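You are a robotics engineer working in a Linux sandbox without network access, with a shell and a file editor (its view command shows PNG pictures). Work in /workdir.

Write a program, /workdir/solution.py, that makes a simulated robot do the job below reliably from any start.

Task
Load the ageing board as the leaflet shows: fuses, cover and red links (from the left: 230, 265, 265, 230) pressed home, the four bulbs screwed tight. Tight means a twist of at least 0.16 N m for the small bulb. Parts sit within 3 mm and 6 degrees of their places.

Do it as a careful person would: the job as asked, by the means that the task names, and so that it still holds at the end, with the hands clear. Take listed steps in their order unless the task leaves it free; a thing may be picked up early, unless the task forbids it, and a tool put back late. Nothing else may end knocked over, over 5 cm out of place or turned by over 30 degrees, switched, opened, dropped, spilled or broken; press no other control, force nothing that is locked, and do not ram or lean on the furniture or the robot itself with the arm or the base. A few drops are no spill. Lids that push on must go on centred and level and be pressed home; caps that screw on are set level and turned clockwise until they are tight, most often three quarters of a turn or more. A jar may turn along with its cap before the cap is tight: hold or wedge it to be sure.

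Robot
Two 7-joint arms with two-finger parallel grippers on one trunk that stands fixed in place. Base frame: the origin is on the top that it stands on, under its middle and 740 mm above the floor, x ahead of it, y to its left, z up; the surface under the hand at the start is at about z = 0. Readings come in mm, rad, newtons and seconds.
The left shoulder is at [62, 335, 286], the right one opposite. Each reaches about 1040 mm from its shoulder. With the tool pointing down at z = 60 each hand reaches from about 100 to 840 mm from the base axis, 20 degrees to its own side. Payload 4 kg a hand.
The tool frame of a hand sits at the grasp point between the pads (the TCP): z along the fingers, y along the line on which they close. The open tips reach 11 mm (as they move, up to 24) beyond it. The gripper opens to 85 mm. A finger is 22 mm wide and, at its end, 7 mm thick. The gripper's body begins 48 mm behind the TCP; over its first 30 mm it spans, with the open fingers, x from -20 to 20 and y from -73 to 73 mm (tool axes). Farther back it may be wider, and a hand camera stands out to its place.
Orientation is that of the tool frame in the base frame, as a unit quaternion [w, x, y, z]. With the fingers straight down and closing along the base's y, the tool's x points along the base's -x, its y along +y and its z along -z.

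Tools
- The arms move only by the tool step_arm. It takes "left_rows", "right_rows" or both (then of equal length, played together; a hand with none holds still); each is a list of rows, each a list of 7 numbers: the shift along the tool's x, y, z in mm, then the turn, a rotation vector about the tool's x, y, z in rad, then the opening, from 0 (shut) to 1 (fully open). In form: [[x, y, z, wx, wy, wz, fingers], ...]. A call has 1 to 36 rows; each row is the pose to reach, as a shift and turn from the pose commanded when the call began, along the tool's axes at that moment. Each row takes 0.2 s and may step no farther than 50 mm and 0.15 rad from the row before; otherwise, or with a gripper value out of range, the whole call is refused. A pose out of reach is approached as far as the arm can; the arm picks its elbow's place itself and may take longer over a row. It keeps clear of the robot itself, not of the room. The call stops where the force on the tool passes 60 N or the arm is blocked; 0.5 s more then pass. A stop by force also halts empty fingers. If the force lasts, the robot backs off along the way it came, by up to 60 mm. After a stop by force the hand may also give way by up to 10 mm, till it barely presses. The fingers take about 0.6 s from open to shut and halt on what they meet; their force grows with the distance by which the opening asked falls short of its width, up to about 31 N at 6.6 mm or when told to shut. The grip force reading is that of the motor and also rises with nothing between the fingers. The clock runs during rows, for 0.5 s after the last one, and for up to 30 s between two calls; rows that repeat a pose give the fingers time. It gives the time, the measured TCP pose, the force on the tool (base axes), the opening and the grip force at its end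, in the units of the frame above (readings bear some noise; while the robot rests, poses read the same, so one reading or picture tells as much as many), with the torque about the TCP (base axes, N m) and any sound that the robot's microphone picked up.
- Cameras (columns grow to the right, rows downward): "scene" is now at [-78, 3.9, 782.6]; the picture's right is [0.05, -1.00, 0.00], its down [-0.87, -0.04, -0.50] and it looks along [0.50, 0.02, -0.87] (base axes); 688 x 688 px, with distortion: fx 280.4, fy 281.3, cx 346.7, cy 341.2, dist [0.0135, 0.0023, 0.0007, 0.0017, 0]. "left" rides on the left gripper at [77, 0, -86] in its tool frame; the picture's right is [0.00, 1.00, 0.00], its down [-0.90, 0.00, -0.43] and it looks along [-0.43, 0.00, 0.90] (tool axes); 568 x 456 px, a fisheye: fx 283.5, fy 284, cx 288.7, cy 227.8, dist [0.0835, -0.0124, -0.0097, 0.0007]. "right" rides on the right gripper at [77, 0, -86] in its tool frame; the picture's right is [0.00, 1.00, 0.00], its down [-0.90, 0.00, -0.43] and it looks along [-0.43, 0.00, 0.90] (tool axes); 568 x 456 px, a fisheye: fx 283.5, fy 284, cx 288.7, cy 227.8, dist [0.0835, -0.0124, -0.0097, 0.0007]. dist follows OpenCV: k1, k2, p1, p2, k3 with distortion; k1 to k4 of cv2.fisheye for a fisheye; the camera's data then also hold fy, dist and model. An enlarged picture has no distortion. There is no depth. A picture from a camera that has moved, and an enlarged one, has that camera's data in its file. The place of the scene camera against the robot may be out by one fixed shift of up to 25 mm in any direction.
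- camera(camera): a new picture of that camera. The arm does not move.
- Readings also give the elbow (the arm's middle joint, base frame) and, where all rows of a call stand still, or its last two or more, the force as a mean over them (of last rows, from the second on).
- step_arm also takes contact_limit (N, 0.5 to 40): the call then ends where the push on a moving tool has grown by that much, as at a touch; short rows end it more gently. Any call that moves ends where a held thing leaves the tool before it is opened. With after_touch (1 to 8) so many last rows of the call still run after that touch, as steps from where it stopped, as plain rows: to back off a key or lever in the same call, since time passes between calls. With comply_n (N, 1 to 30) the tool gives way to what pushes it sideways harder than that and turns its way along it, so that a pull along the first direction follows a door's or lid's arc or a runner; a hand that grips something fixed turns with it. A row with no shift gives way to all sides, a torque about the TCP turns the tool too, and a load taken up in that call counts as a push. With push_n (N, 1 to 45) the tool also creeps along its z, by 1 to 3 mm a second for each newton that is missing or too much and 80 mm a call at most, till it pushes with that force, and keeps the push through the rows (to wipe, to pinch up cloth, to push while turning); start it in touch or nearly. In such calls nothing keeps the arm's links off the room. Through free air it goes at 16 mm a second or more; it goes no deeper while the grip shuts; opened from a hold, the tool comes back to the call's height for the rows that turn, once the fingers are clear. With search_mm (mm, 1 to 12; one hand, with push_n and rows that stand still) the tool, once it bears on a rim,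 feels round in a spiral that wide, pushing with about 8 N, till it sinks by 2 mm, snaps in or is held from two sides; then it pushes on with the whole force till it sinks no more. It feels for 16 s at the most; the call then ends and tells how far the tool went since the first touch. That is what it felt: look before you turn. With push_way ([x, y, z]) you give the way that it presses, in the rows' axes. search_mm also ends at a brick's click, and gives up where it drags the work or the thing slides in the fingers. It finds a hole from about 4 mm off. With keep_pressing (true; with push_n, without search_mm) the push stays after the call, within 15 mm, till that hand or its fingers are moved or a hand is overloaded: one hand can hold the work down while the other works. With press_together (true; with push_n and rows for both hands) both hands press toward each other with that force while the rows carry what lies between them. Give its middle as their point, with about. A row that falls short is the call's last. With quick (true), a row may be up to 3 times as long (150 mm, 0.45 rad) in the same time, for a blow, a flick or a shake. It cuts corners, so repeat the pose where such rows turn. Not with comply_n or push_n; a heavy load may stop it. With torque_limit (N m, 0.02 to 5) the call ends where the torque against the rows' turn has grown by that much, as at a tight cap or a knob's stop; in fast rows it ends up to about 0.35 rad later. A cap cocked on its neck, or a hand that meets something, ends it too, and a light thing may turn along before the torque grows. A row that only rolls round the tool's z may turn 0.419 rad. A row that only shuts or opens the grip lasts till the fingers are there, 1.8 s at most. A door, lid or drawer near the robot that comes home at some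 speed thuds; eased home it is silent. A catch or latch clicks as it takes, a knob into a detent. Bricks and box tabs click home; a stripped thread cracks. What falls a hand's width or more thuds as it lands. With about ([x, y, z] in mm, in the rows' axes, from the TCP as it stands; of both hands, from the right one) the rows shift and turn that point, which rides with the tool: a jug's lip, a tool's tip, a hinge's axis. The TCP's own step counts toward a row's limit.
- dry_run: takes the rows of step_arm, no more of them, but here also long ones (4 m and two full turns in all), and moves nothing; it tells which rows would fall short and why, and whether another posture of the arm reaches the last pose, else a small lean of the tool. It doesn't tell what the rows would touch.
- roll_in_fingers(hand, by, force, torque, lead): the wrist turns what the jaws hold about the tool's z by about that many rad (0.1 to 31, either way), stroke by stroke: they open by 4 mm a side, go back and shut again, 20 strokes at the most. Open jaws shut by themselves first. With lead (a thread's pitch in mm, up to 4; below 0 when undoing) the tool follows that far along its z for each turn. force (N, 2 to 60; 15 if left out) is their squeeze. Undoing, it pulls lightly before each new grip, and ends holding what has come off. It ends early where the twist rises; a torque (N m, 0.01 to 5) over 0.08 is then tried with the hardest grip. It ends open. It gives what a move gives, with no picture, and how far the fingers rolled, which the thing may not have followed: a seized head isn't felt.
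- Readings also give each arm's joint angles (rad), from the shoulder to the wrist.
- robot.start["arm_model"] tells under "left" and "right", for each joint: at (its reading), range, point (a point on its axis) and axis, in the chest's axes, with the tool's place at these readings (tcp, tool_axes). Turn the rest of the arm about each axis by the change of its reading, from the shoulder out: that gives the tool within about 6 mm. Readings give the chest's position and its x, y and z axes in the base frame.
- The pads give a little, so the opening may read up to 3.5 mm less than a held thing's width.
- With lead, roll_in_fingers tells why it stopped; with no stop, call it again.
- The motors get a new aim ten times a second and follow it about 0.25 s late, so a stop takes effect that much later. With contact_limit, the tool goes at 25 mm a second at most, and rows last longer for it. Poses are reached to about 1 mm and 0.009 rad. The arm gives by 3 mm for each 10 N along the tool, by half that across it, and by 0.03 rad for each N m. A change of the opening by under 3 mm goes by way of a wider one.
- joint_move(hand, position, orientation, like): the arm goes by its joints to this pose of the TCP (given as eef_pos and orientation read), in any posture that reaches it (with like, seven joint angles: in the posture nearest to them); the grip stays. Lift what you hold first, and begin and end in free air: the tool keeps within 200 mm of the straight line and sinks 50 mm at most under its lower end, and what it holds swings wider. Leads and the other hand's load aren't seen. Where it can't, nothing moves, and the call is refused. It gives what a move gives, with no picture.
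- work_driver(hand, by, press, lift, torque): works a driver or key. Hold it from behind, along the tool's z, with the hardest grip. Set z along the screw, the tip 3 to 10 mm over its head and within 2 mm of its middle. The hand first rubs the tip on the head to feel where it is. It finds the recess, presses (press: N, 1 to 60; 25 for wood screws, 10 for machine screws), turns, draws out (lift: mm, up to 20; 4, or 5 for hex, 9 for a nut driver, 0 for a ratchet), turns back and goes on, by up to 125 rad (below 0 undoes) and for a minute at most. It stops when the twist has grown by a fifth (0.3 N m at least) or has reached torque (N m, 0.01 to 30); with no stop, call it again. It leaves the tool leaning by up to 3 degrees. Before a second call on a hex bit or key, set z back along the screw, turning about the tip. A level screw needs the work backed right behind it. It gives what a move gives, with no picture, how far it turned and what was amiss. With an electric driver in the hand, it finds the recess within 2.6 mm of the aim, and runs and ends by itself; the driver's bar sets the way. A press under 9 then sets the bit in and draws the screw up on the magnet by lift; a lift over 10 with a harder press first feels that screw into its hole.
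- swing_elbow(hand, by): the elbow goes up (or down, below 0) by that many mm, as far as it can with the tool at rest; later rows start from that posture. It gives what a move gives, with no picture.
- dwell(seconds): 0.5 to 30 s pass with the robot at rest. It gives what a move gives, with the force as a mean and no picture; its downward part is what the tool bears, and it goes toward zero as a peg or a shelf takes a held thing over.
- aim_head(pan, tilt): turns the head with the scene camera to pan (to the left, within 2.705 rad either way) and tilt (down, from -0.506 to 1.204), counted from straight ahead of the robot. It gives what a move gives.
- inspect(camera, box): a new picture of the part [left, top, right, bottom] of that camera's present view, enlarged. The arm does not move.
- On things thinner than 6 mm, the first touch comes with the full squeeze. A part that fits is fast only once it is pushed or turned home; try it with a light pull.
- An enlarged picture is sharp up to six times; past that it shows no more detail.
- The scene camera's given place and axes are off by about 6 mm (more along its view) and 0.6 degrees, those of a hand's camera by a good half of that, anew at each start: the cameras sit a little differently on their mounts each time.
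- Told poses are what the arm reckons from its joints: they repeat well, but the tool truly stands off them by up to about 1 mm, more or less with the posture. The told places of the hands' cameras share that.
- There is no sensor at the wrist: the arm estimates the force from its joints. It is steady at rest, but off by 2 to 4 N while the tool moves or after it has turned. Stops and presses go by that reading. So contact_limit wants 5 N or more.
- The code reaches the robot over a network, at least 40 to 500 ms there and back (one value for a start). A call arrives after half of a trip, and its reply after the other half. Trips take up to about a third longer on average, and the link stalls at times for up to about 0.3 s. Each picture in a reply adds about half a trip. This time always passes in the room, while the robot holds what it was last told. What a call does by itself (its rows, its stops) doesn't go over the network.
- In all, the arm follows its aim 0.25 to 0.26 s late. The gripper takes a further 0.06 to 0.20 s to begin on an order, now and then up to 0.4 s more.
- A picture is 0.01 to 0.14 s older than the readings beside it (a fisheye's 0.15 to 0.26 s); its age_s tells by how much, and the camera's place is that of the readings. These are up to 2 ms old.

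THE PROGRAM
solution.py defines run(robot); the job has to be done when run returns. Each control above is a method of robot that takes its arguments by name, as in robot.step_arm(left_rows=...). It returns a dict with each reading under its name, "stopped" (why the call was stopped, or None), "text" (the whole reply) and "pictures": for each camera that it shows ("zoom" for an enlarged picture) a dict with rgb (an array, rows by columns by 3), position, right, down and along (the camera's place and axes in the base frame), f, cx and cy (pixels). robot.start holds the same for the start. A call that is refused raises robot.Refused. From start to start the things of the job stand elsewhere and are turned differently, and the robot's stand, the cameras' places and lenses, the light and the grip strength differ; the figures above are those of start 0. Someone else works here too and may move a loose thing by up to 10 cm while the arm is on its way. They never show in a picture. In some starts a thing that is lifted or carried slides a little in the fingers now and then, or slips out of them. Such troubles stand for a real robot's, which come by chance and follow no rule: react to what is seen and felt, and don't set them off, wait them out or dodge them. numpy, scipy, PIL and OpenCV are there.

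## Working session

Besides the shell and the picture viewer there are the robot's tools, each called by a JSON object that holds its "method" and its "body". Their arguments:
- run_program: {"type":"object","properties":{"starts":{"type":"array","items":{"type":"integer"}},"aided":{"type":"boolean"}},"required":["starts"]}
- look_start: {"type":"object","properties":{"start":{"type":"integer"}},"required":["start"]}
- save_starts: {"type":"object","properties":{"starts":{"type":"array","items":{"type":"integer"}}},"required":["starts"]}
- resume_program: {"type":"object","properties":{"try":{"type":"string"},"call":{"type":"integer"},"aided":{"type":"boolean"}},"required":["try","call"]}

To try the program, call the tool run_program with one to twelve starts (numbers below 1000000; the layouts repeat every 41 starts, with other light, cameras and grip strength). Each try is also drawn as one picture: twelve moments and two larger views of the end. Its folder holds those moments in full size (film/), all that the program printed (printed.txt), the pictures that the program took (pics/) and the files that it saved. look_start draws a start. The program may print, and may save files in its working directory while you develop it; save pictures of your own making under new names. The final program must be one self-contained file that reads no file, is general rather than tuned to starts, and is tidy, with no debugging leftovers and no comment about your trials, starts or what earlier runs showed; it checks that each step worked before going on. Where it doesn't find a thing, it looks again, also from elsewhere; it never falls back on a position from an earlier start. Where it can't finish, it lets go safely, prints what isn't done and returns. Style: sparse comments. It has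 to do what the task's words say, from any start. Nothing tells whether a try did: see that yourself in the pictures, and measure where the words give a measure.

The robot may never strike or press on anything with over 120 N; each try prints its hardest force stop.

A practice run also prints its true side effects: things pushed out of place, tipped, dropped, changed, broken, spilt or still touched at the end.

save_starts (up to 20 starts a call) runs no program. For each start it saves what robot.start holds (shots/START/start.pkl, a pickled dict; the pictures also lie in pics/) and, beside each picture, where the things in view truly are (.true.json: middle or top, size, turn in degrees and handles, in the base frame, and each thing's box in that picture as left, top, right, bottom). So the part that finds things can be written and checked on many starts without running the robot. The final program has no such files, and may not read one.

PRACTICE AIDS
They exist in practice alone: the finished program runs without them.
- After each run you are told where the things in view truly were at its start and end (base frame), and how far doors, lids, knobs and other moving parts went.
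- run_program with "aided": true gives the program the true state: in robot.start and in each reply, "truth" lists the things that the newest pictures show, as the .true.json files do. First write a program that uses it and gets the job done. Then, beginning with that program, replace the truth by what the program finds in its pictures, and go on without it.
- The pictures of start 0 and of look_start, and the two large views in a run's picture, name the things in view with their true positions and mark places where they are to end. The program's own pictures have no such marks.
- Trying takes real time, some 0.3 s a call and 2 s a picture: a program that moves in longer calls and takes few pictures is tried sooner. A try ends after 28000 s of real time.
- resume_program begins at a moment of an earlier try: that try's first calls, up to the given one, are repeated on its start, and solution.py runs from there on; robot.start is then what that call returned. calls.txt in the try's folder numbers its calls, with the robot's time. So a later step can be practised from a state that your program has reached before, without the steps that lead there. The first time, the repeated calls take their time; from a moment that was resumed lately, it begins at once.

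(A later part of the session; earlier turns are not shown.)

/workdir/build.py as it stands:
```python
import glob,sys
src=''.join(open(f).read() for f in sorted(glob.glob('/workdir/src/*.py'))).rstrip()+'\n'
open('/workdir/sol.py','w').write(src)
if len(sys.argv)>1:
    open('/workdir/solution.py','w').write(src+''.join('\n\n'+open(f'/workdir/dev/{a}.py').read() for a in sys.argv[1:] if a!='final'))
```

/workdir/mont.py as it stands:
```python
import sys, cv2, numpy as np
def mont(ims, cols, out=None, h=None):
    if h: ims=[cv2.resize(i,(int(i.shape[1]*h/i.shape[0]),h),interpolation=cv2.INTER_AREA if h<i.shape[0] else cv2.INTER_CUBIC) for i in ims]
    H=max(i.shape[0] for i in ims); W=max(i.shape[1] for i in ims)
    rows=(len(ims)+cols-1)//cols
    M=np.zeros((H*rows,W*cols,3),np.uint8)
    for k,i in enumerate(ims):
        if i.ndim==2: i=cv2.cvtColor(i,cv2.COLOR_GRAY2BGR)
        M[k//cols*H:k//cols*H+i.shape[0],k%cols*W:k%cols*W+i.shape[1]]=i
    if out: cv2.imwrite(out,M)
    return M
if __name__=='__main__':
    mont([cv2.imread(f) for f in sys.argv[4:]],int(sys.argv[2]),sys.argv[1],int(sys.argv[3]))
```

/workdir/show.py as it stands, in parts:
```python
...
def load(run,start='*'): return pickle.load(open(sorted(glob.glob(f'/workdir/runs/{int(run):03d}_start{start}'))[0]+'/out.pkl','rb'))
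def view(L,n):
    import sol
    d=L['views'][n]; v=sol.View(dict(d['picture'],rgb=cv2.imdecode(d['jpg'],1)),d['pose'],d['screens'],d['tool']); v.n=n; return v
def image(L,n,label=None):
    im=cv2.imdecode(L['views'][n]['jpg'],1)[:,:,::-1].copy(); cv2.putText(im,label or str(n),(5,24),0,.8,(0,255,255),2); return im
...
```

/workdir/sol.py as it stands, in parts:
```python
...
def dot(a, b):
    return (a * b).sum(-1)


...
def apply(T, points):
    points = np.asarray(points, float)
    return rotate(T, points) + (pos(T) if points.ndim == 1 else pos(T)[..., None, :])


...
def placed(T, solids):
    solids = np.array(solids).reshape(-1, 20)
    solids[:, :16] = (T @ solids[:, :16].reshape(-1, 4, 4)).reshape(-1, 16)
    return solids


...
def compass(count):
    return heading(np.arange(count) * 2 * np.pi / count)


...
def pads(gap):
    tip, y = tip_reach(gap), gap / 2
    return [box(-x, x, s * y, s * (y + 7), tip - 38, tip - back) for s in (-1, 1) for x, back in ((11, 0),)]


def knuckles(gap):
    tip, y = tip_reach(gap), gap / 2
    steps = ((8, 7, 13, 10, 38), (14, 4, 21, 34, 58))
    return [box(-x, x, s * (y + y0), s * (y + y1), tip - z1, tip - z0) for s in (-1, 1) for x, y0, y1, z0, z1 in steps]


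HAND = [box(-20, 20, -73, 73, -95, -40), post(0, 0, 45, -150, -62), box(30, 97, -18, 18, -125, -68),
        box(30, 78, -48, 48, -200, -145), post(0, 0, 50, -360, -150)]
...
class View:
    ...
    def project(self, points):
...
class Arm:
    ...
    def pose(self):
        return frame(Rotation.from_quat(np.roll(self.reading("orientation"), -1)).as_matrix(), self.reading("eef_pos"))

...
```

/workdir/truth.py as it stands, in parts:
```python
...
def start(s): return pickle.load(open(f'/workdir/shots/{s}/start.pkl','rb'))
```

{"method": "run_program", "body": {"starts": [12,14,6,16,19,24,25,26,31,32,34,38], "aided": true}}

```text
start 12: the program ran to its end; ended at 50 s after 17 calls; force stops 0; side effects: none; picture: runs/010_start12/film.png
truly, at the start (base frame, mm): cartridge fuse middle [309.0, -310.0, 11.0], turned -86.0 degrees; cartridge fuse middle [268.0, -360.0, 11.0], turned 21.0 degrees; cartridge fuse middle [362.0, -295.0, 5.0], turned -28.0 degrees; cartridge fuse middle [431.0, -390.0, 5.0], turned -69.0 degrees; red link plug middle [121.0, -206.0, 19.0], turned -68.0 degrees; red link plug middle [376.0, -358.0, 19.0], turned -91.0 degrees; red link plug middle [274.0, -414.0, 25.0], turned -78.0 degrees; red link plug middle [361.0, -245.0, 7.0], turned 18.0 degrees; small bulb middle [198.0, 240.0, 49.0], turned -90.0 degrees; small bulb middle [87.0, 161.0, 43.0], turned -151.0 degrees; small bulb middle [282.0, 240.0, 49.0], turned 10.0 degrees; small bulb middle [218.0, 116.0, 21.0], turned -89.0 degrees; clear fuse cover middle [338.0, 329.0, 20.0], turned 3.0 degrees; ageing leaflet middle [543.0, -115.0, 133.0], turned -84.0 degrees; yellow lead middle [295.0, -681.0, 3.0]; yellow plug middle [315.0, -786.0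, 7.0], turned -1.0 degrees
truly, at the end (base frame, mm): cartridge fuse middle [309.0, -310.0, 11.0], turned -86.0 degrees; cartridge fuse middle [268.0, -360.0, 11.0], turned 21.0 degrees; cartridge fuse middle [362.0, -295.0, 5.0], turned -28.0 degrees; cartridge fuse middle [431.0, -390.0, 5.0], turned -69.0 degrees; red link plug middle [121.0, -206.0, 19.0], turned -68.0 degrees; red link plug middle [376.0, -358.0, 19.0], turned -91.0 degrees; red link plug middle [274.0, -414.0, 25.0], turned -78.0 degrees; red link plug middle [361.0, -245.0, 7.0], turned 18.0 degrees; small bulb middle [198.0, 240.0, 49.0], turned -90.0 degrees; small bulb middle [87.0, 161.0, 43.0], turned -151.0 degrees; small bulb middle [282.0, 240.0, 49.0], turned 10.0 degrees; small bulb middle [218.0, 116.0, 21.0], turned -89.0 degrees; clear fuse cover middle [338.0, 329.0, 20.0], turned 3.0 degrees
[17 v7] CRASH Traceback (most recent call last):
  File "solution.py", line 910, in run
    try: main(robot)
         ~~~~^^^^^^^
  File "solution.py", line 924, in tour
    c = t['centre']; h = t['size']
                         ~^^^^^^^^
KeyError: 'size'

start 14: the program ran to its end; ended at 16 s after 11 calls; force stops 0; side effects: none; picture: runs/010_start14/film.png
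truly, at the start (base frame, mm): cartridge fuse middle [250.0, 351.0, 11.0], turned -7.0 degrees; cartridge fuse middle [433.0, 277.0, 5.0], turned 143.0 degrees; cartridge fuse middle [385.0, 328.0, 11.0], turned 26.0 degrees; cartridge fuse middle [322.0, 301.0, 11.0], turned -175.0 degrees; red link plug middle [126.0, 458.0, 19.0], turned -6.0 degrees; red link plug middle [204.0, 197.0, 7.0], turned 10.0 degrees; red link plug middle [226.0, 159.0, 19.0], turned -42.0 degrees; red link plug middle [530.0, 322.0, 19.0], turned -117.0 degrees; small bulb middle [93.0, 866.0, 43.0], turned 21.0 degrees; small bulb middle [95.0, 729.0, 43.0], turned -22.0 degrees; small bulb middle [263.0, 845.0, 49.0], turned 87.0 degrees; small bulb middle [362.0, 767.0, 22.0], turned 92.0 degrees; clear fuse cover middle [459.0, 934.0, 20.0], turned -1.0 degrees; ageing leaflet middle [624.0, 590.0, 133.0], turned -91.0 degrees; yellow lead middle [345.0, -31.0, 3.0]; yellow plug middle [365.0, -136.0, 7.0], turned -2.0 degrees
truly, at the end (base frame, mm): cartridge fuse middle [250.0, 351.0, 11.0], turned -7.0 degrees; cartridge fuse middle [433.0, 277.0, 5.0], turned 143.0 degrees; cartridge fuse middle [385.0, 328.0, 11.0], turned 26.0 degrees; cartridge fuse middle [322.0, 301.0, 11.0], turned -175.0 degrees; red link plug middle [126.0, 458.0, 19.0], turned -6.0 degrees; red link plug middle [204.0, 197.0, 7.0], turned 10.0 degrees; red link plug middle [226.0, 159.0, 19.0], turned -42.0 degrees; red link plug middle [530.0, 322.0, 19.0], turned -117.0 degrees; small bulb middle [93.0, 866.0, 43.0], turned 21.0 degrees; small bulb middle [95.0, 729.0, 43.0], turned -22.0 degrees; small bulb middle [263.0, 845.0, 49.0], turned 87.0 degrees; small bulb middle [362.0, 767.0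, 22.0], turned 92.0 degrees; clear fuse cover middle [459.0, 934.0, 20.0], turned -1.0 degrees; yellow lead middle [345.0, -31.0, 3.0]; yellow plug middle [365.0, -136.0, 7.0], turned -2.0 degrees; yellow plug middle [325.0, -136.0, 7.0], turned 0.0 degrees
[11 v8] CRASH Traceback (most recent call last):
  File "solution.py", line 910, in run
    try: main(robot)
         ~~~~^^^^^^^
  File "solution.py", line 918, in tour
    b = Bench(Robot(robot)); b.orient(); LOG['sets'] = []
                             ~~~~~~~~^^
  File "solution.py", line 870, in orient
    raise Setback("the board is not seen")
<run_path>.Setback: the board is not seen

start 6: the program ran to its end; ended at 50 s after 16 calls; force stops 0; side effects: none; picture: runs/010_start6/film.png
truly, at the start (base frame, mm): cartridge fuse middle [201.0, 267.0, 11.0], turned 73.0 degrees; cartridge fuse middle [204.0, 137.0, 5.0], turned 27.0 degrees; cartridge fuse middle [293.0, 216.0, 11.0], turned -87.0 degrees; cartridge fuse middle [255.0, 130.0, 5.0], turned -92.0 degrees; red link plug middle [114.0, 493.0, 19.0], turned 49.0 degrees; red link plug middle [172.0, 89.0, 19.0], turned -14.0 degrees; red link plug middle [389.0, 316.0, 19.0], turned 93.0 degrees; red link plug middle [473.0, 333.0, 19.0], turned -68.0 degrees; small bulb middle [18.0, 805.0, 43.0], turned 64.0 degrees; small bulb middle [100.0, 693.0, 43.0], turned -9.0 degrees; small bulb middle [282.0, 840.0, 49.0], turned 10.0 degrees; small bulb middle [282.0, 760.0, 49.0], turned 60.0 degrees; clear fuse cover middle [221.0, 965.0, 20.0], turned -1.0 degrees; ageing leaflet middle [493.0, 615.0, 133.0], turned -95.0 degrees; yellow lead middle [295.0, -81.0, 3.0]; yellow plug middle [315.0, -186.0, 7.0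], turned -1.0 degrees
truly, at the end (base frame, mm): cartridge fuse middle [201.0, 267.0, 11.0], turned 73.0 degrees; cartridge fuse middle [204.0, 137.0, 5.0], turned 27.0 degrees; cartridge fuse middle [293.0, 216.0, 11.0], turned -87.0 degrees; cartridge fuse middle [255.0, 130.0, 5.0], turned -92.0 degrees; red link plug middle [114.0, 493.0, 19.0], turned 49.0 degrees; red link plug middle [172.0, 89.0, 19.0], turned -14.0 degrees; red link plug middle [389.0, 316.0, 19.0], turned 93.0 degrees; red link plug middle [473.0, 333.0, 19.0], turned -68.0 degrees; small bulb middle [18.0, 805.0, 43.0], turned 64.0 degrees; small bulb middle [100.0, 693.0, 43.0], turned -9.0 degrees; small bulb middle [282.0, 840.0, 49.0], turned 10.0 degrees; small bulb middle [282.0, 760.0, 49.0], turned 60.0 degrees; clear fuse cover middle [221.0, 965.0, 20.0], turned -1.0 degrees
[16 v7] CRASH Traceback (most recent call last):
  File "solution.py", line 910, in run
    try: main(robot)
         ~~~~^^^^^^^
  File "solution.py", line 924, in tour
    c = t['centre']; h = t['size']
                         ~^^^^^^^^
KeyError: 'size'

start 16: the program ran to its end; ended at 148 s after 80 calls; force stops 0; side effects: none; picture: runs/010_start16/film.png
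truly, at the start (base frame, mm): cartridge fuse middle [414.0, -16.0, 5.0], turned -22.0 degrees; cartridge fuse middle [326.0, -98.0, 17.0], turned 80.0 degrees; cartridge fuse middle [457.0, 47.0, 5.0], turned -171.0 degrees; cartridge fuse middle [474.0, -100.0, 5.0], turned 113.0 degrees; red link plug middle [125.0, -21.0, 19.0], turned 81.0 degrees; red link plug middle [315.0, -256.0, 19.0], turned -168.0 degrees; red link plug middle [298.0, -165.0, 16.0], turned 76.0 degrees; red link plug middle [111.0, 125.0, 19.0], turned 155.0 degrees; small bulb middle [100.0, 464.0, 20.0], turned -130.0 degrees; small bulb middle [171.0, 373.0, 21.0], turned -93.0 degrees; small bulb middle [293.0, 490.0, 49.0], turned -135.0 degrees; small bulb middle [332.0, 410.0, 49.0], turned 60.0 degrees; clear fuse cover middle [240.0, 596.0, 20.0], turned 175.0 degrees; ageing leaflet middle [610.0, 164.0, 133.0], turned -90.0 degrees
truly, at the end (base frame, mm): cartridge fuse middle [414.0, -16.0, 5.0], turned -22.0 degrees; cartridge fuse middle [326.0, -98.0, 17.0], turned 80.0 degrees; cartridge fuse middle [457.0, 47.0, 5.0], turned -171.0 degrees; cartridge fuse middle [474.0, -100.0, 5.0], turned 113.0 degrees; red link plug middle [125.0, -21.0, 19.0], turned 81.0 degrees; red link plug middle [315.0, -256.0, 19.0], turned -168.0 degrees; red link plug middle [298.0, -165.0, 16.0], turned 76.0 degrees; red link plug middle [111.0, 125.0, 19.0], turned 155.0 degrees; small bulb middle [100.0, 464.0, 20.0], turned -130.0 degrees; small bulb middle [171.0, 373.0, 21.0], turned -93.0 degrees; small bulb middle [293.0, 490.0, 49.0], turned -135.0 degrees; small bulb middle [332.0, 410.0, 49.0], turned 60.0 degrees; clear fuse cover middle [240.0, 596.0, 20.0], turned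 175.0 degrees

start 19: the program ran to its end; ended at 46 s after 16 calls; force stops 0; side effects: none; picture: runs/010_start19/film.png
truly, at the start (base frame, mm): cartridge fuse middle [351.0, -113.0, 5.0], turned -156.0 degrees; cartridge fuse middle [299.0, -280.0, 11.0], turned 92.0 degrees; cartridge fuse middle [495.0, -189.0, 5.0], turned 163.0 degrees; cartridge fuse middle [463.0, -245.0, 5.0], turned -46.0 degrees; red link plug middle [287.0, -131.0, 9.0], turned 170.0 degrees; red link plug middle [405.0, -120.0, 19.0], turned 80.0 degrees; red link plug middle [244.0, -348.0, 19.0], turned -102.0 degrees; red link plug middle [177.0, 42.0, 19.0], turned 173.0 degrees; small bulb middle [135.0, 443.0, 43.0], turned -110.0 degrees; small bulb middle [248.0, 310.0, 49.0], turned -40.0 degrees; small bulb middle [332.0, 429.0, 43.0], turned -95.0 degrees; small bulb middle [332.0, 310.0, 49.0], turned 60.0 degrees; clear fuse cover middle [426.0, 529.0, 20.0], turned -78.0 degrees; ageing leaflet middle [549.0, 71.0, 133.0], turned -91.0 degrees; yellow lead middle [345.0, -531.0, 3.0]
truly, at the end (base frame, mm): cartridge fuse middle [351.0, -113.0, 5.0], turned -156.0 degrees; cartridge fuse middle [299.0, -280.0, 11.0], turned 92.0 degrees; cartridge fuse middle [495.0, -189.0, 5.0], turned 163.0 degrees; cartridge fuse middle [463.0, -245.0, 5.0], turned -46.0 degrees; red link plug middle [287.0, -131.0, 9.0], turned 170.0 degrees; red link plug middle [405.0, -120.0, 19.0], turned 80.0 degrees; red link plug middle [244.0, -348.0, 19.0], turned -102.0 degrees; red link plug middle [177.0, 42.0, 19.0], turned 173.0 degrees; small bulb middle [135.0, 443.0, 43.0], turned -110.0 degrees; small bulb middle [248.0, 310.0, 49.0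], turned -40.0 degrees; small bulb middle [332.0, 429.0, 43.0], turned -95.0 degrees; small bulb middle [332.0, 310.0, 49.0], turned 60.0 degrees; clear fuse cover middle [426.0, 529.0, 20.0], turned -78.0 degrees
[16 v7] CRASH Traceback (most recent call last):
  File "solution.py", line 910, in run
    try: main(robot)
         ~~~~^^^^^^^
  File "solution.py", line 924, in tour
    c = t['centre']; h = t['size']
                         ~^^^^^^^^
KeyError: 'size'

start 24: the program ran to its end; ended at 160 s after 81 calls; force stops 0; side effects: none; picture: runs/010_start24/film.png
truly, at the start (base frame, mm): cartridge fuse middle [237.0, 16.0, 10.0], turned -124.0 degrees; cartridge fuse middle [256.0, -63.0, 11.0], turned 110.0 degrees; cartridge fuse middle [321.0, 7.0, 13.0], turned 99.0 degrees; cartridge fuse middle [396.0, -66.0, 5.0], turned 111.0 degrees; red link plug middle [70.0, 131.0, 19.0], turned 142.0 degrees; red link plug middle [389.0, 31.0, 19.0], turned 143.0 degrees; red link plug middle [363.0, 156.0, 19.0], turned -85.0 degrees; red link plug middle [237.0, -145.0, 15.0], turned 150.0 degrees; small bulb middle [74.0, 548.0, 43.0], turned -66.0 degrees; small bulb middle [219.0, 511.0, 49.0], turned -85.0 degrees; small bulb middle [251.0, 586.0, 23.0], turned -105.0 degrees; small bulb middle [285.0, 409.0, 43.0], turned -71.0 degrees; clear fuse cover middle [366.0, 647.0, 20.0], turned -7.0 degrees; ageing leaflet middle [527.0, 111.0, 133.0], turned -89.0 degrees
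truly, at the end (base frame, mm): cartridge fuse middle [237.0, 16.0, 10.0], turned -124.0 degrees; cartridge fuse middle [256.0, -63.0, 11.0], turned 110.0 degrees; cartridge fuse middle [321.0, 7.0, 13.0], turned 99.0 degrees; cartridge fuse middle [396.0, -66.0, 5.0], turned 111.0 degrees; red link plug middle [70.0, 131.0, 19.0], turned 142.0 degrees; red link plug middle [389.0, 31.0, 19.0], turned 143.0 degrees; red link plug middle [363.0, 156.0, 19.0], turned -85.0 degrees; red link plug middle [237.0, -145.0, 15.0], turned 150.0 degrees; small bulb middle [74.0, 548.0, 43.0], turned -66.0 degrees; small bulb middle [219.0, 511.0, 49.0], turned -85.0 degrees; small bulb middle [251.0, 586.0, 23.0], turned -105.0 degrees; small bulb middle [285.0, 409.0, 43.0], turned -71.0 degrees; clear fuse cover middle [366.0, 647.0, 20.0], turned -7.0 degrees; red tape gun middle [373.0, 1002.0, 29.0], turned 5.0 degrees

start 25: the program ran to its end; ended at 192 s after 84 calls; force stops 0; side effects: none; picture: runs/010_start25/film.png
truly, at the start (base frame, mm): cartridge fuse middle [341.0, -246.0, 11.0], turned 139.0 degrees; cartridge fuse middle [291.0, -381.0, 10.0], turned 108.0 degrees; cartridge fuse middle [413.0, -243.0, 5.0], turned -75.0 degrees; cartridge fuse middle [482.0, -409.0, 5.0], turned 2.0 degrees; red link plug middle [324.0, -452.0, 19.0], turned 131.0 degrees; red link plug middle [117.0, -244.0, 19.0], turned 69.0 degrees; red link plug middle [361.0, -281.0, 18.0], turned 13.0 degrees; red link plug middle [430.0, -129.0, 7.0], turned 108.0 degrees; small bulb middle [42.0, 216.0, 43.0], turned -179.0 degrees; small bulb middle [152.0, 169.0, 43.0], turned 20.0 degrees; small bulb middle [247.0, 290.0, 49.0], turned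 -81.0 degrees; small bulb middle [235.0, 165.0, 21.0], turned -111.0 degrees; clear fuse cover middle [385.0, 397.0, 20.0], turned 6.0 degrees; ageing leaflet middle [571.0, -150.0, 133.0], turned -92.0 degrees
truly, at the end (base frame, mm): cartridge fuse middle [341.0, -246.0, 11.0], turned 139.0 degrees; cartridge fuse middle [291.0, -381.0, 10.0], turned 108.0 degrees; cartridge fuse middle [413.0, -243.0, 5.0], turned -75.0 degrees; cartridge fuse middle [482.0, -409.0, 5.0], turned 2.0 degrees; red link plug middle [324.0, -452.0, 19.0], turned 131.0 degrees; red link plug middle [117.0, -244.0, 19.0], turned 69.0 degrees; red link plug middle [361.0, -281.0, 18.0], turned 13.0 degrees; red link plug middle [430.0, -129.0, 7.0], turned 108.0 degrees; small bulb middle [42.0, 216.0, 43.0], turned -179.0 degrees; small bulb middle [152.0, 169.0, 43.0], turned 20.0 degrees; small bulb middle [247.0, 290.0, 49.0], turned -81.0 degrees; small bulb middle [235.0, 165.0, 21.0], turned -111.0 degrees; clear fuse cover middle [385.0, 397.0, 20.0], turned 6.0 degrees; red tape gun middle [424.0, 752.0, 29.0], turned 5.0 degrees
truly, parts that move: brown carton right wall turns from 90 (shut) to 0 (open) degrees: 2 at the start, 2 to 2 on the way, 2 at the end

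start 26: the program ran to its end; ended at 56 s after 18 calls; force stops 0; side effects: none; picture: runs/010_start26/film.png
truly, at the start (base frame, mm): cartridge fuse middle [212.0, -306.0, 11.0], turned 85.0 degrees; cartridge fuse middle [262.0, -331.0, 11.0], turned -98.0 degrees; cartridge fuse middle [327.0, -282.0, 5.0], turned -168.0 degrees; cartridge fuse middle [452.0, -361.0, 5.0], turned 41.0 degrees; red link plug middle [109.0, -31.0, 19.0], turned 108.0 degrees; red link plug middle [256.0, -510.0, 19.0], turned 144.0 degrees; red link plug middle [389.0, -292.0, 19.0], turned -71.0 degrees; red link plug middle [347.0, -330.0, 12.0], turned 167.0 degrees; small bulb middle [44.0, 177.0, 43.0], turned -30.0 degrees; small bulb middle [80.0, 66.0, 43.0], turned 47.0 degrees; small bulb middle [239.0, 240.0, 49.0], turned 107.0 degrees; small bulb middle [208.0, 119.0, 20.0], turned 92.0 degrees; clear fuse cover middle [288.0, 325.0, 20.0], turned 0.0 degrees; ageing leaflet middle [516.0, -29.0, 133.0], turned -99.0 degrees; yellow lead middle [295.0, -681.0, 3.0]; yellow plug middle [315.0, -786.0, 7.0], turned -1.0 degrees
truly, at the end (base frame, mm): cartridge fuse middle [212.0, -306.0, 11.0], turned 85.0 degrees; cartridge fuse middle [262.0, -331.0, 11.0], turned -98.0 degrees; cartridge fuse middle [327.0, -282.0, 5.0], turned -168.0 degrees; cartridge fuse middle [452.0, -361.0, 5.0], turned 41.0 degrees; red link plug middle [109.0, -31.0, 19.0], turned 108.0 degrees; red link plug middle [256.0, -510.0, 19.0], turned 144.0 degrees; red link plug middle [389.0, -292.0, 19.0], turned -71.0 degrees; red link plug middle [347.0, -330.0, 12.0], turned 167.0 degrees; small bulb middle [44.0, 177.0, 43.0], turned -30.0 degrees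; small bulb middle [80.0, 66.0, 43.0], turned 47.0 degrees; small bulb middle [239.0, 240.0, 49.0], turned 107.0 degrees; small bulb middle [208.0, 119.0, 20.0], turned 92.0 degrees; clear fuse cover middle [288.0, 325.0, 20.0], turned 0.0 degrees
[18 v7] CRASH Traceback (most recent call last):
  File "solution.py", line 910, in run
    try: main(robot)
         ~~~~^^^^^^^
  File "solution.py", line 924, in tour
    c = t['centre']; h = t['size']
                         ~^^^^^^^^
KeyError: 'size'

start 31: the program ran to its end; ended at 146 s after 81 calls; force stops 0; side effects: none; picture: runs/010_start31/film.png
truly, at the start (base frame, mm): cartridge fuse middle [358.0, -305.0, 11.0], turned -64.0 degrees; cartridge fuse middle [243.0, -426.0, 5.0], turned -8.0 degrees; cartridge fuse middle [448.0, -228.0, 5.0], turned -140.0 degrees; cartridge fuse middle [401.0, -436.0, 5.0], turned 121.0 degrees; red link plug middle [149.0, -60.0, 19.0], turned 4.0 degrees; red link plug middle [456.0, -175.0, 19.0], turned 135.0 degrees; red link plug middle [180.0, -171.0, 19.0], turned -59.0 degrees; red link plug middle [305.0, -221.0, 11.0], turned -148.0 degrees; small bulb middle [248.0, 290.0, 49.0], turned -90.0 degrees; small bulb middle [101.0, 100.0, 43.0], turned 70.0 degrees; small bulb middle [332.0, 290.0, 49.0], turned 10.0 degrees; small bulb middle [292.0, 160.0, 40.0], turned -76.0 degrees; clear fuse cover middle [417.0, 390.0, 20.0], turned -3.0 degrees; ageing leaflet middle [596.0, -56.0, 133.0], turned -92.0 degrees
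truly, at the end (base frame, mm): cartridge fuse middle [358.0, -305.0, 11.0], turned -64.0 degrees; cartridge fuse middle [243.0, -426.0, 5.0], turned -8.0 degrees; cartridge fuse middle [448.0, -228.0, 5.0], turned -140.0 degrees; cartridge fuse middle [401.0, -436.0, 5.0], turned 121.0 degrees; red link plug middle [149.0, -60.0, 19.0], turned 4.0 degrees; red link plug middle [456.0, -175.0, 19.0], turned 135.0 degrees; red link plug middle [180.0, -171.0, 19.0], turned -59.0 degrees; red link plug middle [305.0, -221.0, 11.0], turned -148.0 degrees; small bulb middle [248.0, 290.0, 49.0], turned -90.0 degrees; small bulb middle [101.0, 100.0, 43.0], turned 70.0 degrees; small bulb middle [332.0, 290.0, 49.0], turned 10.0 degrees; small bulb middle [292.0, 160.0, 40.0], turned -76.0 degrees; clear fuse cover middle [417.0, 390.0, 20.0], turned -3.0 degrees; red tape gun middle [423.0, 752.0, 29.0], turned 5.0 degrees

start 32: the program ran to its end; ended at 57 s after 18 calls; force stops 0; side effects: none; picture: runs/010_start32/film.png
truly, at the start (base frame, mm): cartridge fuse middle [352.0, -255.0, 11.0], turned -116.0 degrees; cartridge fuse middle [415.0, -419.0, 5.0], turned 77.0 degrees; cartridge fuse middle [498.0, -317.0, 5.0], turned -73.0 degrees; cartridge fuse middle [492.0, -258.0, 5.0], turned 115.0 degrees; red link plug middle [252.0, -229.0, 10.0], turned 130.0 degrees; red link plug middle [105.0, -55.0, 19.0], turned -170.0 degrees; red link plug middle [294.0, -413.0, 19.0], turned 85.0 degrees; red link plug middle [140.0, -342.0, 19.0], turned -155.0 degrees; small bulb middle [272.0, 267.0, 49.0], turned -50.0 degrees; small bulb middle [239.0, 159.0, 43.0], turned 114.0 degrees; small bulb middle [420.0, 254.0, 43.0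], turned 139.0 degrees; small bulb middle [397.0, 165.0, 43.0], turned 18.0 degrees; clear fuse cover middle [482.0, 381.0, 20.0], turned -177.0 degrees; ageing leaflet middle [603.0, 13.0, 133.0], turned -94.0 degrees; yellow lead middle [345.0, -631.0, 3.0]
truly, at the end (base frame, mm): cartridge fuse middle [352.0, -255.0, 11.0], turned -116.0 degrees; cartridge fuse middle [415.0, -419.0, 5.0], turned 77.0 degrees; cartridge fuse middle [498.0, -317.0, 5.0], turned -73.0 degrees; cartridge fuse middle [492.0, -258.0, 5.0], turned 115.0 degrees; red link plug middle [252.0, -229.0, 10.0], turned 130.0 degrees; red link plug middle [105.0, -55.0, 19.0], turned -170.0 degrees; red link plug middle [294.0, -413.0, 19.0], turned 85.0 degrees; red link plug middle [140.0, -342.0, 19.0], turned -155.0 degrees; small bulb middle [272.0, 267.0, 49.0], turned -50.0 degrees; small bulb middle [239.0, 159.0, 43.0], turned 114.0 degrees; small bulb middle [420.0, 254.0, 43.0], turned 139.0 degrees; small bulb middle [397.0, 165.0, 43.0], turned 18.0 degrees; clear fuse cover middle [482.0, 381.0, 20.0], turned -177.0 degrees
[18 v7] CRASH Traceback (most recent call last):
  File "solution.py", line 910, in run
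    try: main(robot)
         ~~~~^^^^^^^
  File "solution.py", line 924, in tour
    c = t['centre']; h = t['size']
                         ~^^^^^^^^
KeyError: 'size'

start 34: the program ran to its end; ended at 235 s after 90 calls; force stops 0; side effects: none; picture: runs/010_start34/film.png
truly, at the start (base frame, mm): cartridge fuse middle [310.0, -267.0, 5.0], turned 43.0 degrees; cartridge fuse middle [311.0, -477.0, 5.0], turned 20.0 degrees; cartridge fuse middle [393.0, -343.0, 5.0], turned -47.0 degrees; cartridge fuse middle [388.0, -398.0, 5.0], turned 120.0 degrees; red link plug middle [359.0, -222.0, 19.0], turned 115.0 degrees; red link plug middle [22.0, -237.0, 19.0], turned 179.0 degrees; red link plug middle [335.0, -365.0, 25.0], turned -91.0 degrees; red link plug middle [143.0, -482.0, 19.0], turned -8.0 degrees; small bulb middle [198.0, 240.0, 49.0], turned -90.0 degrees; small bulb middle [59.0, 217.0, 43.0], turned -177.0 degrees; small bulb middle [385.0, 255.0, 43.0], turned -180.0 degrees; small bulb middle [251.0, 136.0, 30.0], turned 120.0 degrees; clear fuse cover middle [312.0, 345.0, 20.0], turned 4.0 degrees; ageing leaflet middle [561.0, -157.0, 133.0], turned -89.0 degrees
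truly, at the end (base frame, mm): cartridge fuse middle [310.0, -267.0, 5.0], turned 43.0 degrees; cartridge fuse middle [311.0, -477.0, 5.0], turned 20.0 degrees; cartridge fuse middle [393.0, -343.0, 5.0], turned -47.0 degrees; cartridge fuse middle [388.0, -398.0, 5.0], turned 120.0 degrees; red link plug middle [359.0, -222.0, 19.0], turned 115.0 degrees; red link plug middle [22.0, -237.0, 19.0], turned 179.0 degrees; red link plug middle [335.0, -365.0, 25.0], turned -91.0 degrees; small bulb middle [198.0, 240.0, 49.0], turned -90.0 degrees; small bulb middle [59.0, 217.0, 43.0], turned -177.0 degrees; small bulb middle [385.0, 255.0, 43.0], turned -180.0 degrees; small bulb middle [251.0, 136.0, 30.0], turned 120.0 degrees; clear fuse cover middle [312.0, 345.0, 20.0], turned 4.0 degrees; ageing leaflet middle [561.0, -157.0, 133.0], turned -89.0 degrees

start 38: the program ran to its end; ended at 51 s after 17 calls; force stops 0; side effects: none; picture: runs/010_start38/film.png
truly, at the start (base frame, mm): cartridge fuse middle [332.0, 177.0, 5.0], turned -18.0 degrees; cartridge fuse middle [357.0, 29.0, 11.0], turned -43.0 degrees; cartridge fuse middle [435.0, 234.0, 5.0], turned 168.0 degrees; cartridge fuse middle [438.0, -34.0, 5.0], turned -175.0 degrees; red link plug middle [311.0, -45.0, 19.0], turned 150.0 degrees; red link plug middle [141.0, 255.0, 19.0], turned -66.0 degrees; red link plug middle [137.0, 82.0, 19.0], turned -22.0 degrees; red link plug middle [98.0, 7.0, 19.0], turned -179.0 degrees; small bulb middle [248.0, 690.0, 49.0], turned -90.0 degrees; small bulb middle [144.0, 591.0, 43.0], turned 56.0 degrees; small bulb middle [411.0, 612.0, 21.0], turned -56.0 degrees; small bulb middle [461.0, 533.0, 23.0], turned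 144.0 degrees; clear fuse cover middle [417.0, 800.0, 20.0], turned -5.0 degrees; ageing leaflet middle [600.0, 277.0, 133.0], turned -82.0 degrees; yellow lead middle [345.0, -231.0, 3.0]
truly, at the end (base frame, mm): cartridge fuse middle [332.0, 177.0, 5.0], turned -18.0 degrees; cartridge fuse middle [357.0, 29.0, 11.0], turned -43.0 degrees; cartridge fuse middle [435.0, 234.0, 5.0], turned 168.0 degrees; cartridge fuse middle [438.0, -34.0, 5.0], turned -175.0 degrees; red link plug middle [311.0, -45.0, 19.0], turned 150.0 degrees; red link plug middle [141.0, 255.0, 19.0], turned -66.0 degrees; red link plug middle [137.0, 82.0, 19.0], turned -22.0 degrees; red link plug middle [98.0, 7.0, 19.0], turned -179.0 degrees; small bulb middle [248.0, 690.0, 49.0], turned -90.0 degrees; small bulb middle [144.0, 591.0, 43.0], turned 56.0 degrees; small bulb middle [411.0, 612.0, 21.0], turned -56.0 degrees; small bulb middle [461.0, 533.0, 23.0], turned 144.0 degrees; clear fuse cover middle [417.0, 800.0, 20.0], turned -5.0 degrees
[17 v7] CRASH Traceback (most recent call last):
  File "solution.py", line 910, in run
    try: main(robot)
         ~~~~^^^^^^^
  File "solution.py", line 924, in tour
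    c = t['centre']; h = t['size']
                         ~^^^^^^^^
KeyError: 'size'
```

```bash
cd /workdir; for d in runs/010_*; do echo $d $(grep sight_rig $d/notes.txt | sed 's/.*, //'| tr -d '\n'); grep -v 'sight_rig\|leaflet' $d/notes.txt | cut -c1-150 ; done
```

```text
runs/010_start12 0.95)0.91)0.98)0.97)
[13 v4] align ([244.5, -80.0, 0.0, 0.0, 0.0, -0.0], [5.0, 4.1, 2.8, -5.0, -3.4, -0.4])
[17 v7] CRASH Traceback (most recent call last):
  File "solution.py", line 910, in run
    try: main(robot)
         ~~~~^^^^^^^
  File "solution.py", line 924, in tour
    c = t['centre']; h = t['size']
                         ~^^^^^^^^
KeyError: 'size'

[17 v7] wall 65 cpu 15
runs/010_start14 0.0)0.0)0.44)0.25)0.14)0.2)0.05)0.09)
[11 v8] CRASH Traceback (most recent call last):
  File "solution.py", line 910, in run
    try: main(robot)
         ~~~~^^^^^^^
  File "solution.py", line 918, in tour
    b = Bench(Robot(robot)); b.orient(); LOG['sets'] = []
                             ~~~~~~~~^^
  File "solution.py", line 870, in orient
    raise Setback("the board is not seen")
<run_path>.Setback: the board is not seen

[11 v8] wall 36 cpu 11
runs/010_start16 0.99)0.91)0.93)0.9)0.95)0.94)0.97)
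[10 v4] align ([295.4, 170.4, 0.0, 0.0, 0.0, -0.3], [-2.1, 1.6, -5.8, -10.3, -6.1, 6.1])
[49 v23] align ([299.7, 173.3, 0.0, 0.0, 0.0, -1.9], [2.2, -1.4, 5.2, -1.7, -11.7, 30.9])
[80 v38] wall 167 cpu 26
runs/010_start19 0.95)0.94)0.95)0.97)
[11 v4] align ([294.1, 70.6, 0.0, 0.0, 0.0, 0.0], [1.4, -4.6, -6.7, -2.4, -6.0, -4.7])
[16 v7] CRASH Traceback (most recent call last):
  File "solution.py", line 910, in run
    try: main(robot)
         ~~~~^^^^^^^
  File "solution.py", line 924, in tour
    c = t['centre']; h = t['size']
                         ~^^^^^^^^
KeyError: 'size'

[16 v7] wall 60 cpu 16
runs/010_start24 0.99)0.95)0.95)0.96)0.98)0.97)0.96)
[10 v4] align ([244.3, 220.4, 0.0, 0.0, 0.0, 0.0], [-1.6, -1.8, 0.6, -10.7, -5.9, -0.8])
[45 v20] align ([243.1, 220.4, 0.0, 0.0, 0.0, -0.5], [-0.4, -0.3, -0.1, -0.9, -3.6, 8.5])
[81 v38] wall 174 cpu 26
runs/010_start25 0.95)0.97)0.94)0.98)0.98)0.97)0.96)
[13 v4] align ([295.3, -30.6, 0.0, 0.0, 0.0, -0.0], [-0.8, -1.2, -3.8, -1.8, -4.0, -3.3])
[66 v29] align ([295.3, -30.9, 0.0, 0.0, 0.0, 0.2], [-1.6, -2.1, 0.8, -5.4, 0.8, -6.6])
[84 v38] wall 201 cpu 26
runs/010_start26 0.93)0.89)0.97)0.94)
[13 v4] align ([244.8, -79.6, 0.0, 0.0, 0.0, -0.0], [2.7, 0.4, -1.2, -5.7, 4.9, 4.7])
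[18 v7] CRASH Traceback (most recent call last):
  File "solution.py", line 910, in run
    try: main(robot)
         ~~~~^^^^^^^
  File "solution.py", line 924, in tour
    c = t['centre']; h = t['size']
                         ~^^^^^^^^
KeyError: 'size'

[18 v7] wall 65 cpu 15
runs/010_start31 0.93)0.98)0.97)0.99)0.97)0.96)0.94)
[7 v1] SWING {'hand': 'right', 'by': np.float64(51.0816710202032)}
[12 v4] align ([294.2, -29.3, 0.0, 0.0, 0.0, -0.1], [-1.3, -1.6, -1.7, -1.0, -4.9, -0.5])
[55 v25] align ([294.6, -30.5, 0.0, 0.0, 0.0, 0.1], [-4.3, -3.2, -10.5, 1.6, 11.5, -9.4])
[81 v38] wall 164 cpu 25
runs/010_start32 0.95)0.97)0.92)0.98)
[13 v4] align ([294.5, -29.4, 0.0, 0.0, 0.0, 0.1], [1.8, -0.5, -1.4, 0.8, -3.6, -2.7])
[18 v7] CRASH Traceback (most recent call last):
  File "solution.py", line 910, in run
    try: main(robot)
         ~~~~^^^^^^^
  File "solution.py", line 924, in tour
    c = t['centre']; h = t['size']
                         ~^^^^^^^^
KeyError: 'size'

[18 v7] wall 60 cpu 14
runs/010_start34 0.95)0.97)0.96)0.99)0.94)0.98)0.95)
[13 v4] align ([244.2, -79.3, 0.0, 0.0, 0.0, -0.1], [-0.3, 1.3, -0.8, 4.6, -2.2, 12.8])
[65 v29] align ([245.7, -79.9, 0.0, 0.0, 0.0, 0.1], [-0.1, -0.6, -4.8, -0.1, 8.0, 2.2])
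[88 v39] hand 39 [349.3, 60.5, 330.2, 127.2, -127.4, -0.0]
[90 v40] wall 230 cpu 27
runs/010_start38 0.97)0.96)0.95)0.97)
[13 v4] align ([294.2, 369.9, 0.0, 0.0, 0.0, -0.2], [4.0, 0.3, -2.5, -4.3, -2.5, 5.6])
[17 v7] CRASH Traceback (most recent call last):
  File "solution.py", line 910, in run
    try: main(robot)
         ~~~~^^^^^^^
  File "solution.py", line 924, in tour
    c = t['centre']; h = t['size']
                         ~^^^^^^^^
KeyError: 'size'

[17 v7] wall 68 cpu 15
runs/010_start6 0.97)0.98)0.96)0.99)
[12 v4] align ([245.5, 520.3, 0.0, 0.0, 0.0, 0.0], [-0.5, 1.1, 4.3, 5.9, -0.0, -3.5])
[16 v7] CRASH Traceback (most recent call last):
  File "solution.py", line 910, in run
    try: main(robot)
         ~~~~^^^^^^^
  File "solution.py", line 924, in tour
    c = t['centre']; h = t['size']
                         ~^^^^^^^^
KeyError: 'size'

[16 v7] wall 59 cpu 14
```

```bash
cd /workdir
cat > dev/t4.py <<'E'
import sys; sys.path[:0]=['/workdir']
from show import *; from sol import *
def wire(im,v,solids,col,k=1):
    for row in solids:
        T,h,r=row[:16].reshape(4,4),row[16:19],row[19]
        if r: ring=r*compass(24)
        else: ring=np.array([[1,1,0],[1,-1,0],[-1,-1,0],[-1,1,0]])*h
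        segs=[(a+s*h[2]*Z,b+s*h[2]*Z) for a,b in zip(ring,np.roll(ring,1,0)) for s in(-1,1)]+[(a-h[2]*Z,a+h[2]*Z) for a in ring[::6 if r else 1]]
        for a,b in segs:
            P=apply(T,np.linspace(a,b,10)); ok=dot(P-v.eye,v.pose[:3,2])>5
            if ok.sum()>1: cv2.polylines(im,[((v.project(P[ok])+.5)*k-.5).round().astype(np.int32)],False,col,1)
if __name__=='__main__':
    L=load(10,34); ims=[]
    for n,T in zip((39,40),L['hand']):
        v=view(L,n); im=cv2.resize((255*(image(L,n)/255)**.6).astype(np.uint8),None,fx=2,fy=2,interpolation=cv2.INTER_CUBIC)
        wire(im,v,placed(T,pads(20)+knuckles(20)),(0,255,0),2); wire(im,v,placed(T,HAND),(0,0,255),2); ims.append(im[:800,230:930])
    A=load(10,14); mont(ims+[np.vstack([cv2.resize(image(A,n),(400,400)) for n in (0,3)])],3,'v/a.png')
E
python3 dev/t4.py; head -4 runs/010_start14/notes.txt
```

```text
[4 v1] sight_rig ([448.9, 1249.3, -7.3, 0.0, 0.0, -13.7], 0.0)
[5 v2] sight_rig ([434.2, 1222.7, 13.9, 0.0, 0.0, -13.7], 0.0)
[6 v3] sight_rig ([428.1, 1140.7, -4.2, -0.1, -0.0, -15.6], 0.44)
[7 v4] sight_rig ([404.4, 1114.7, 11.4, -0.0, 0.0, -13.8], 0.25)
```

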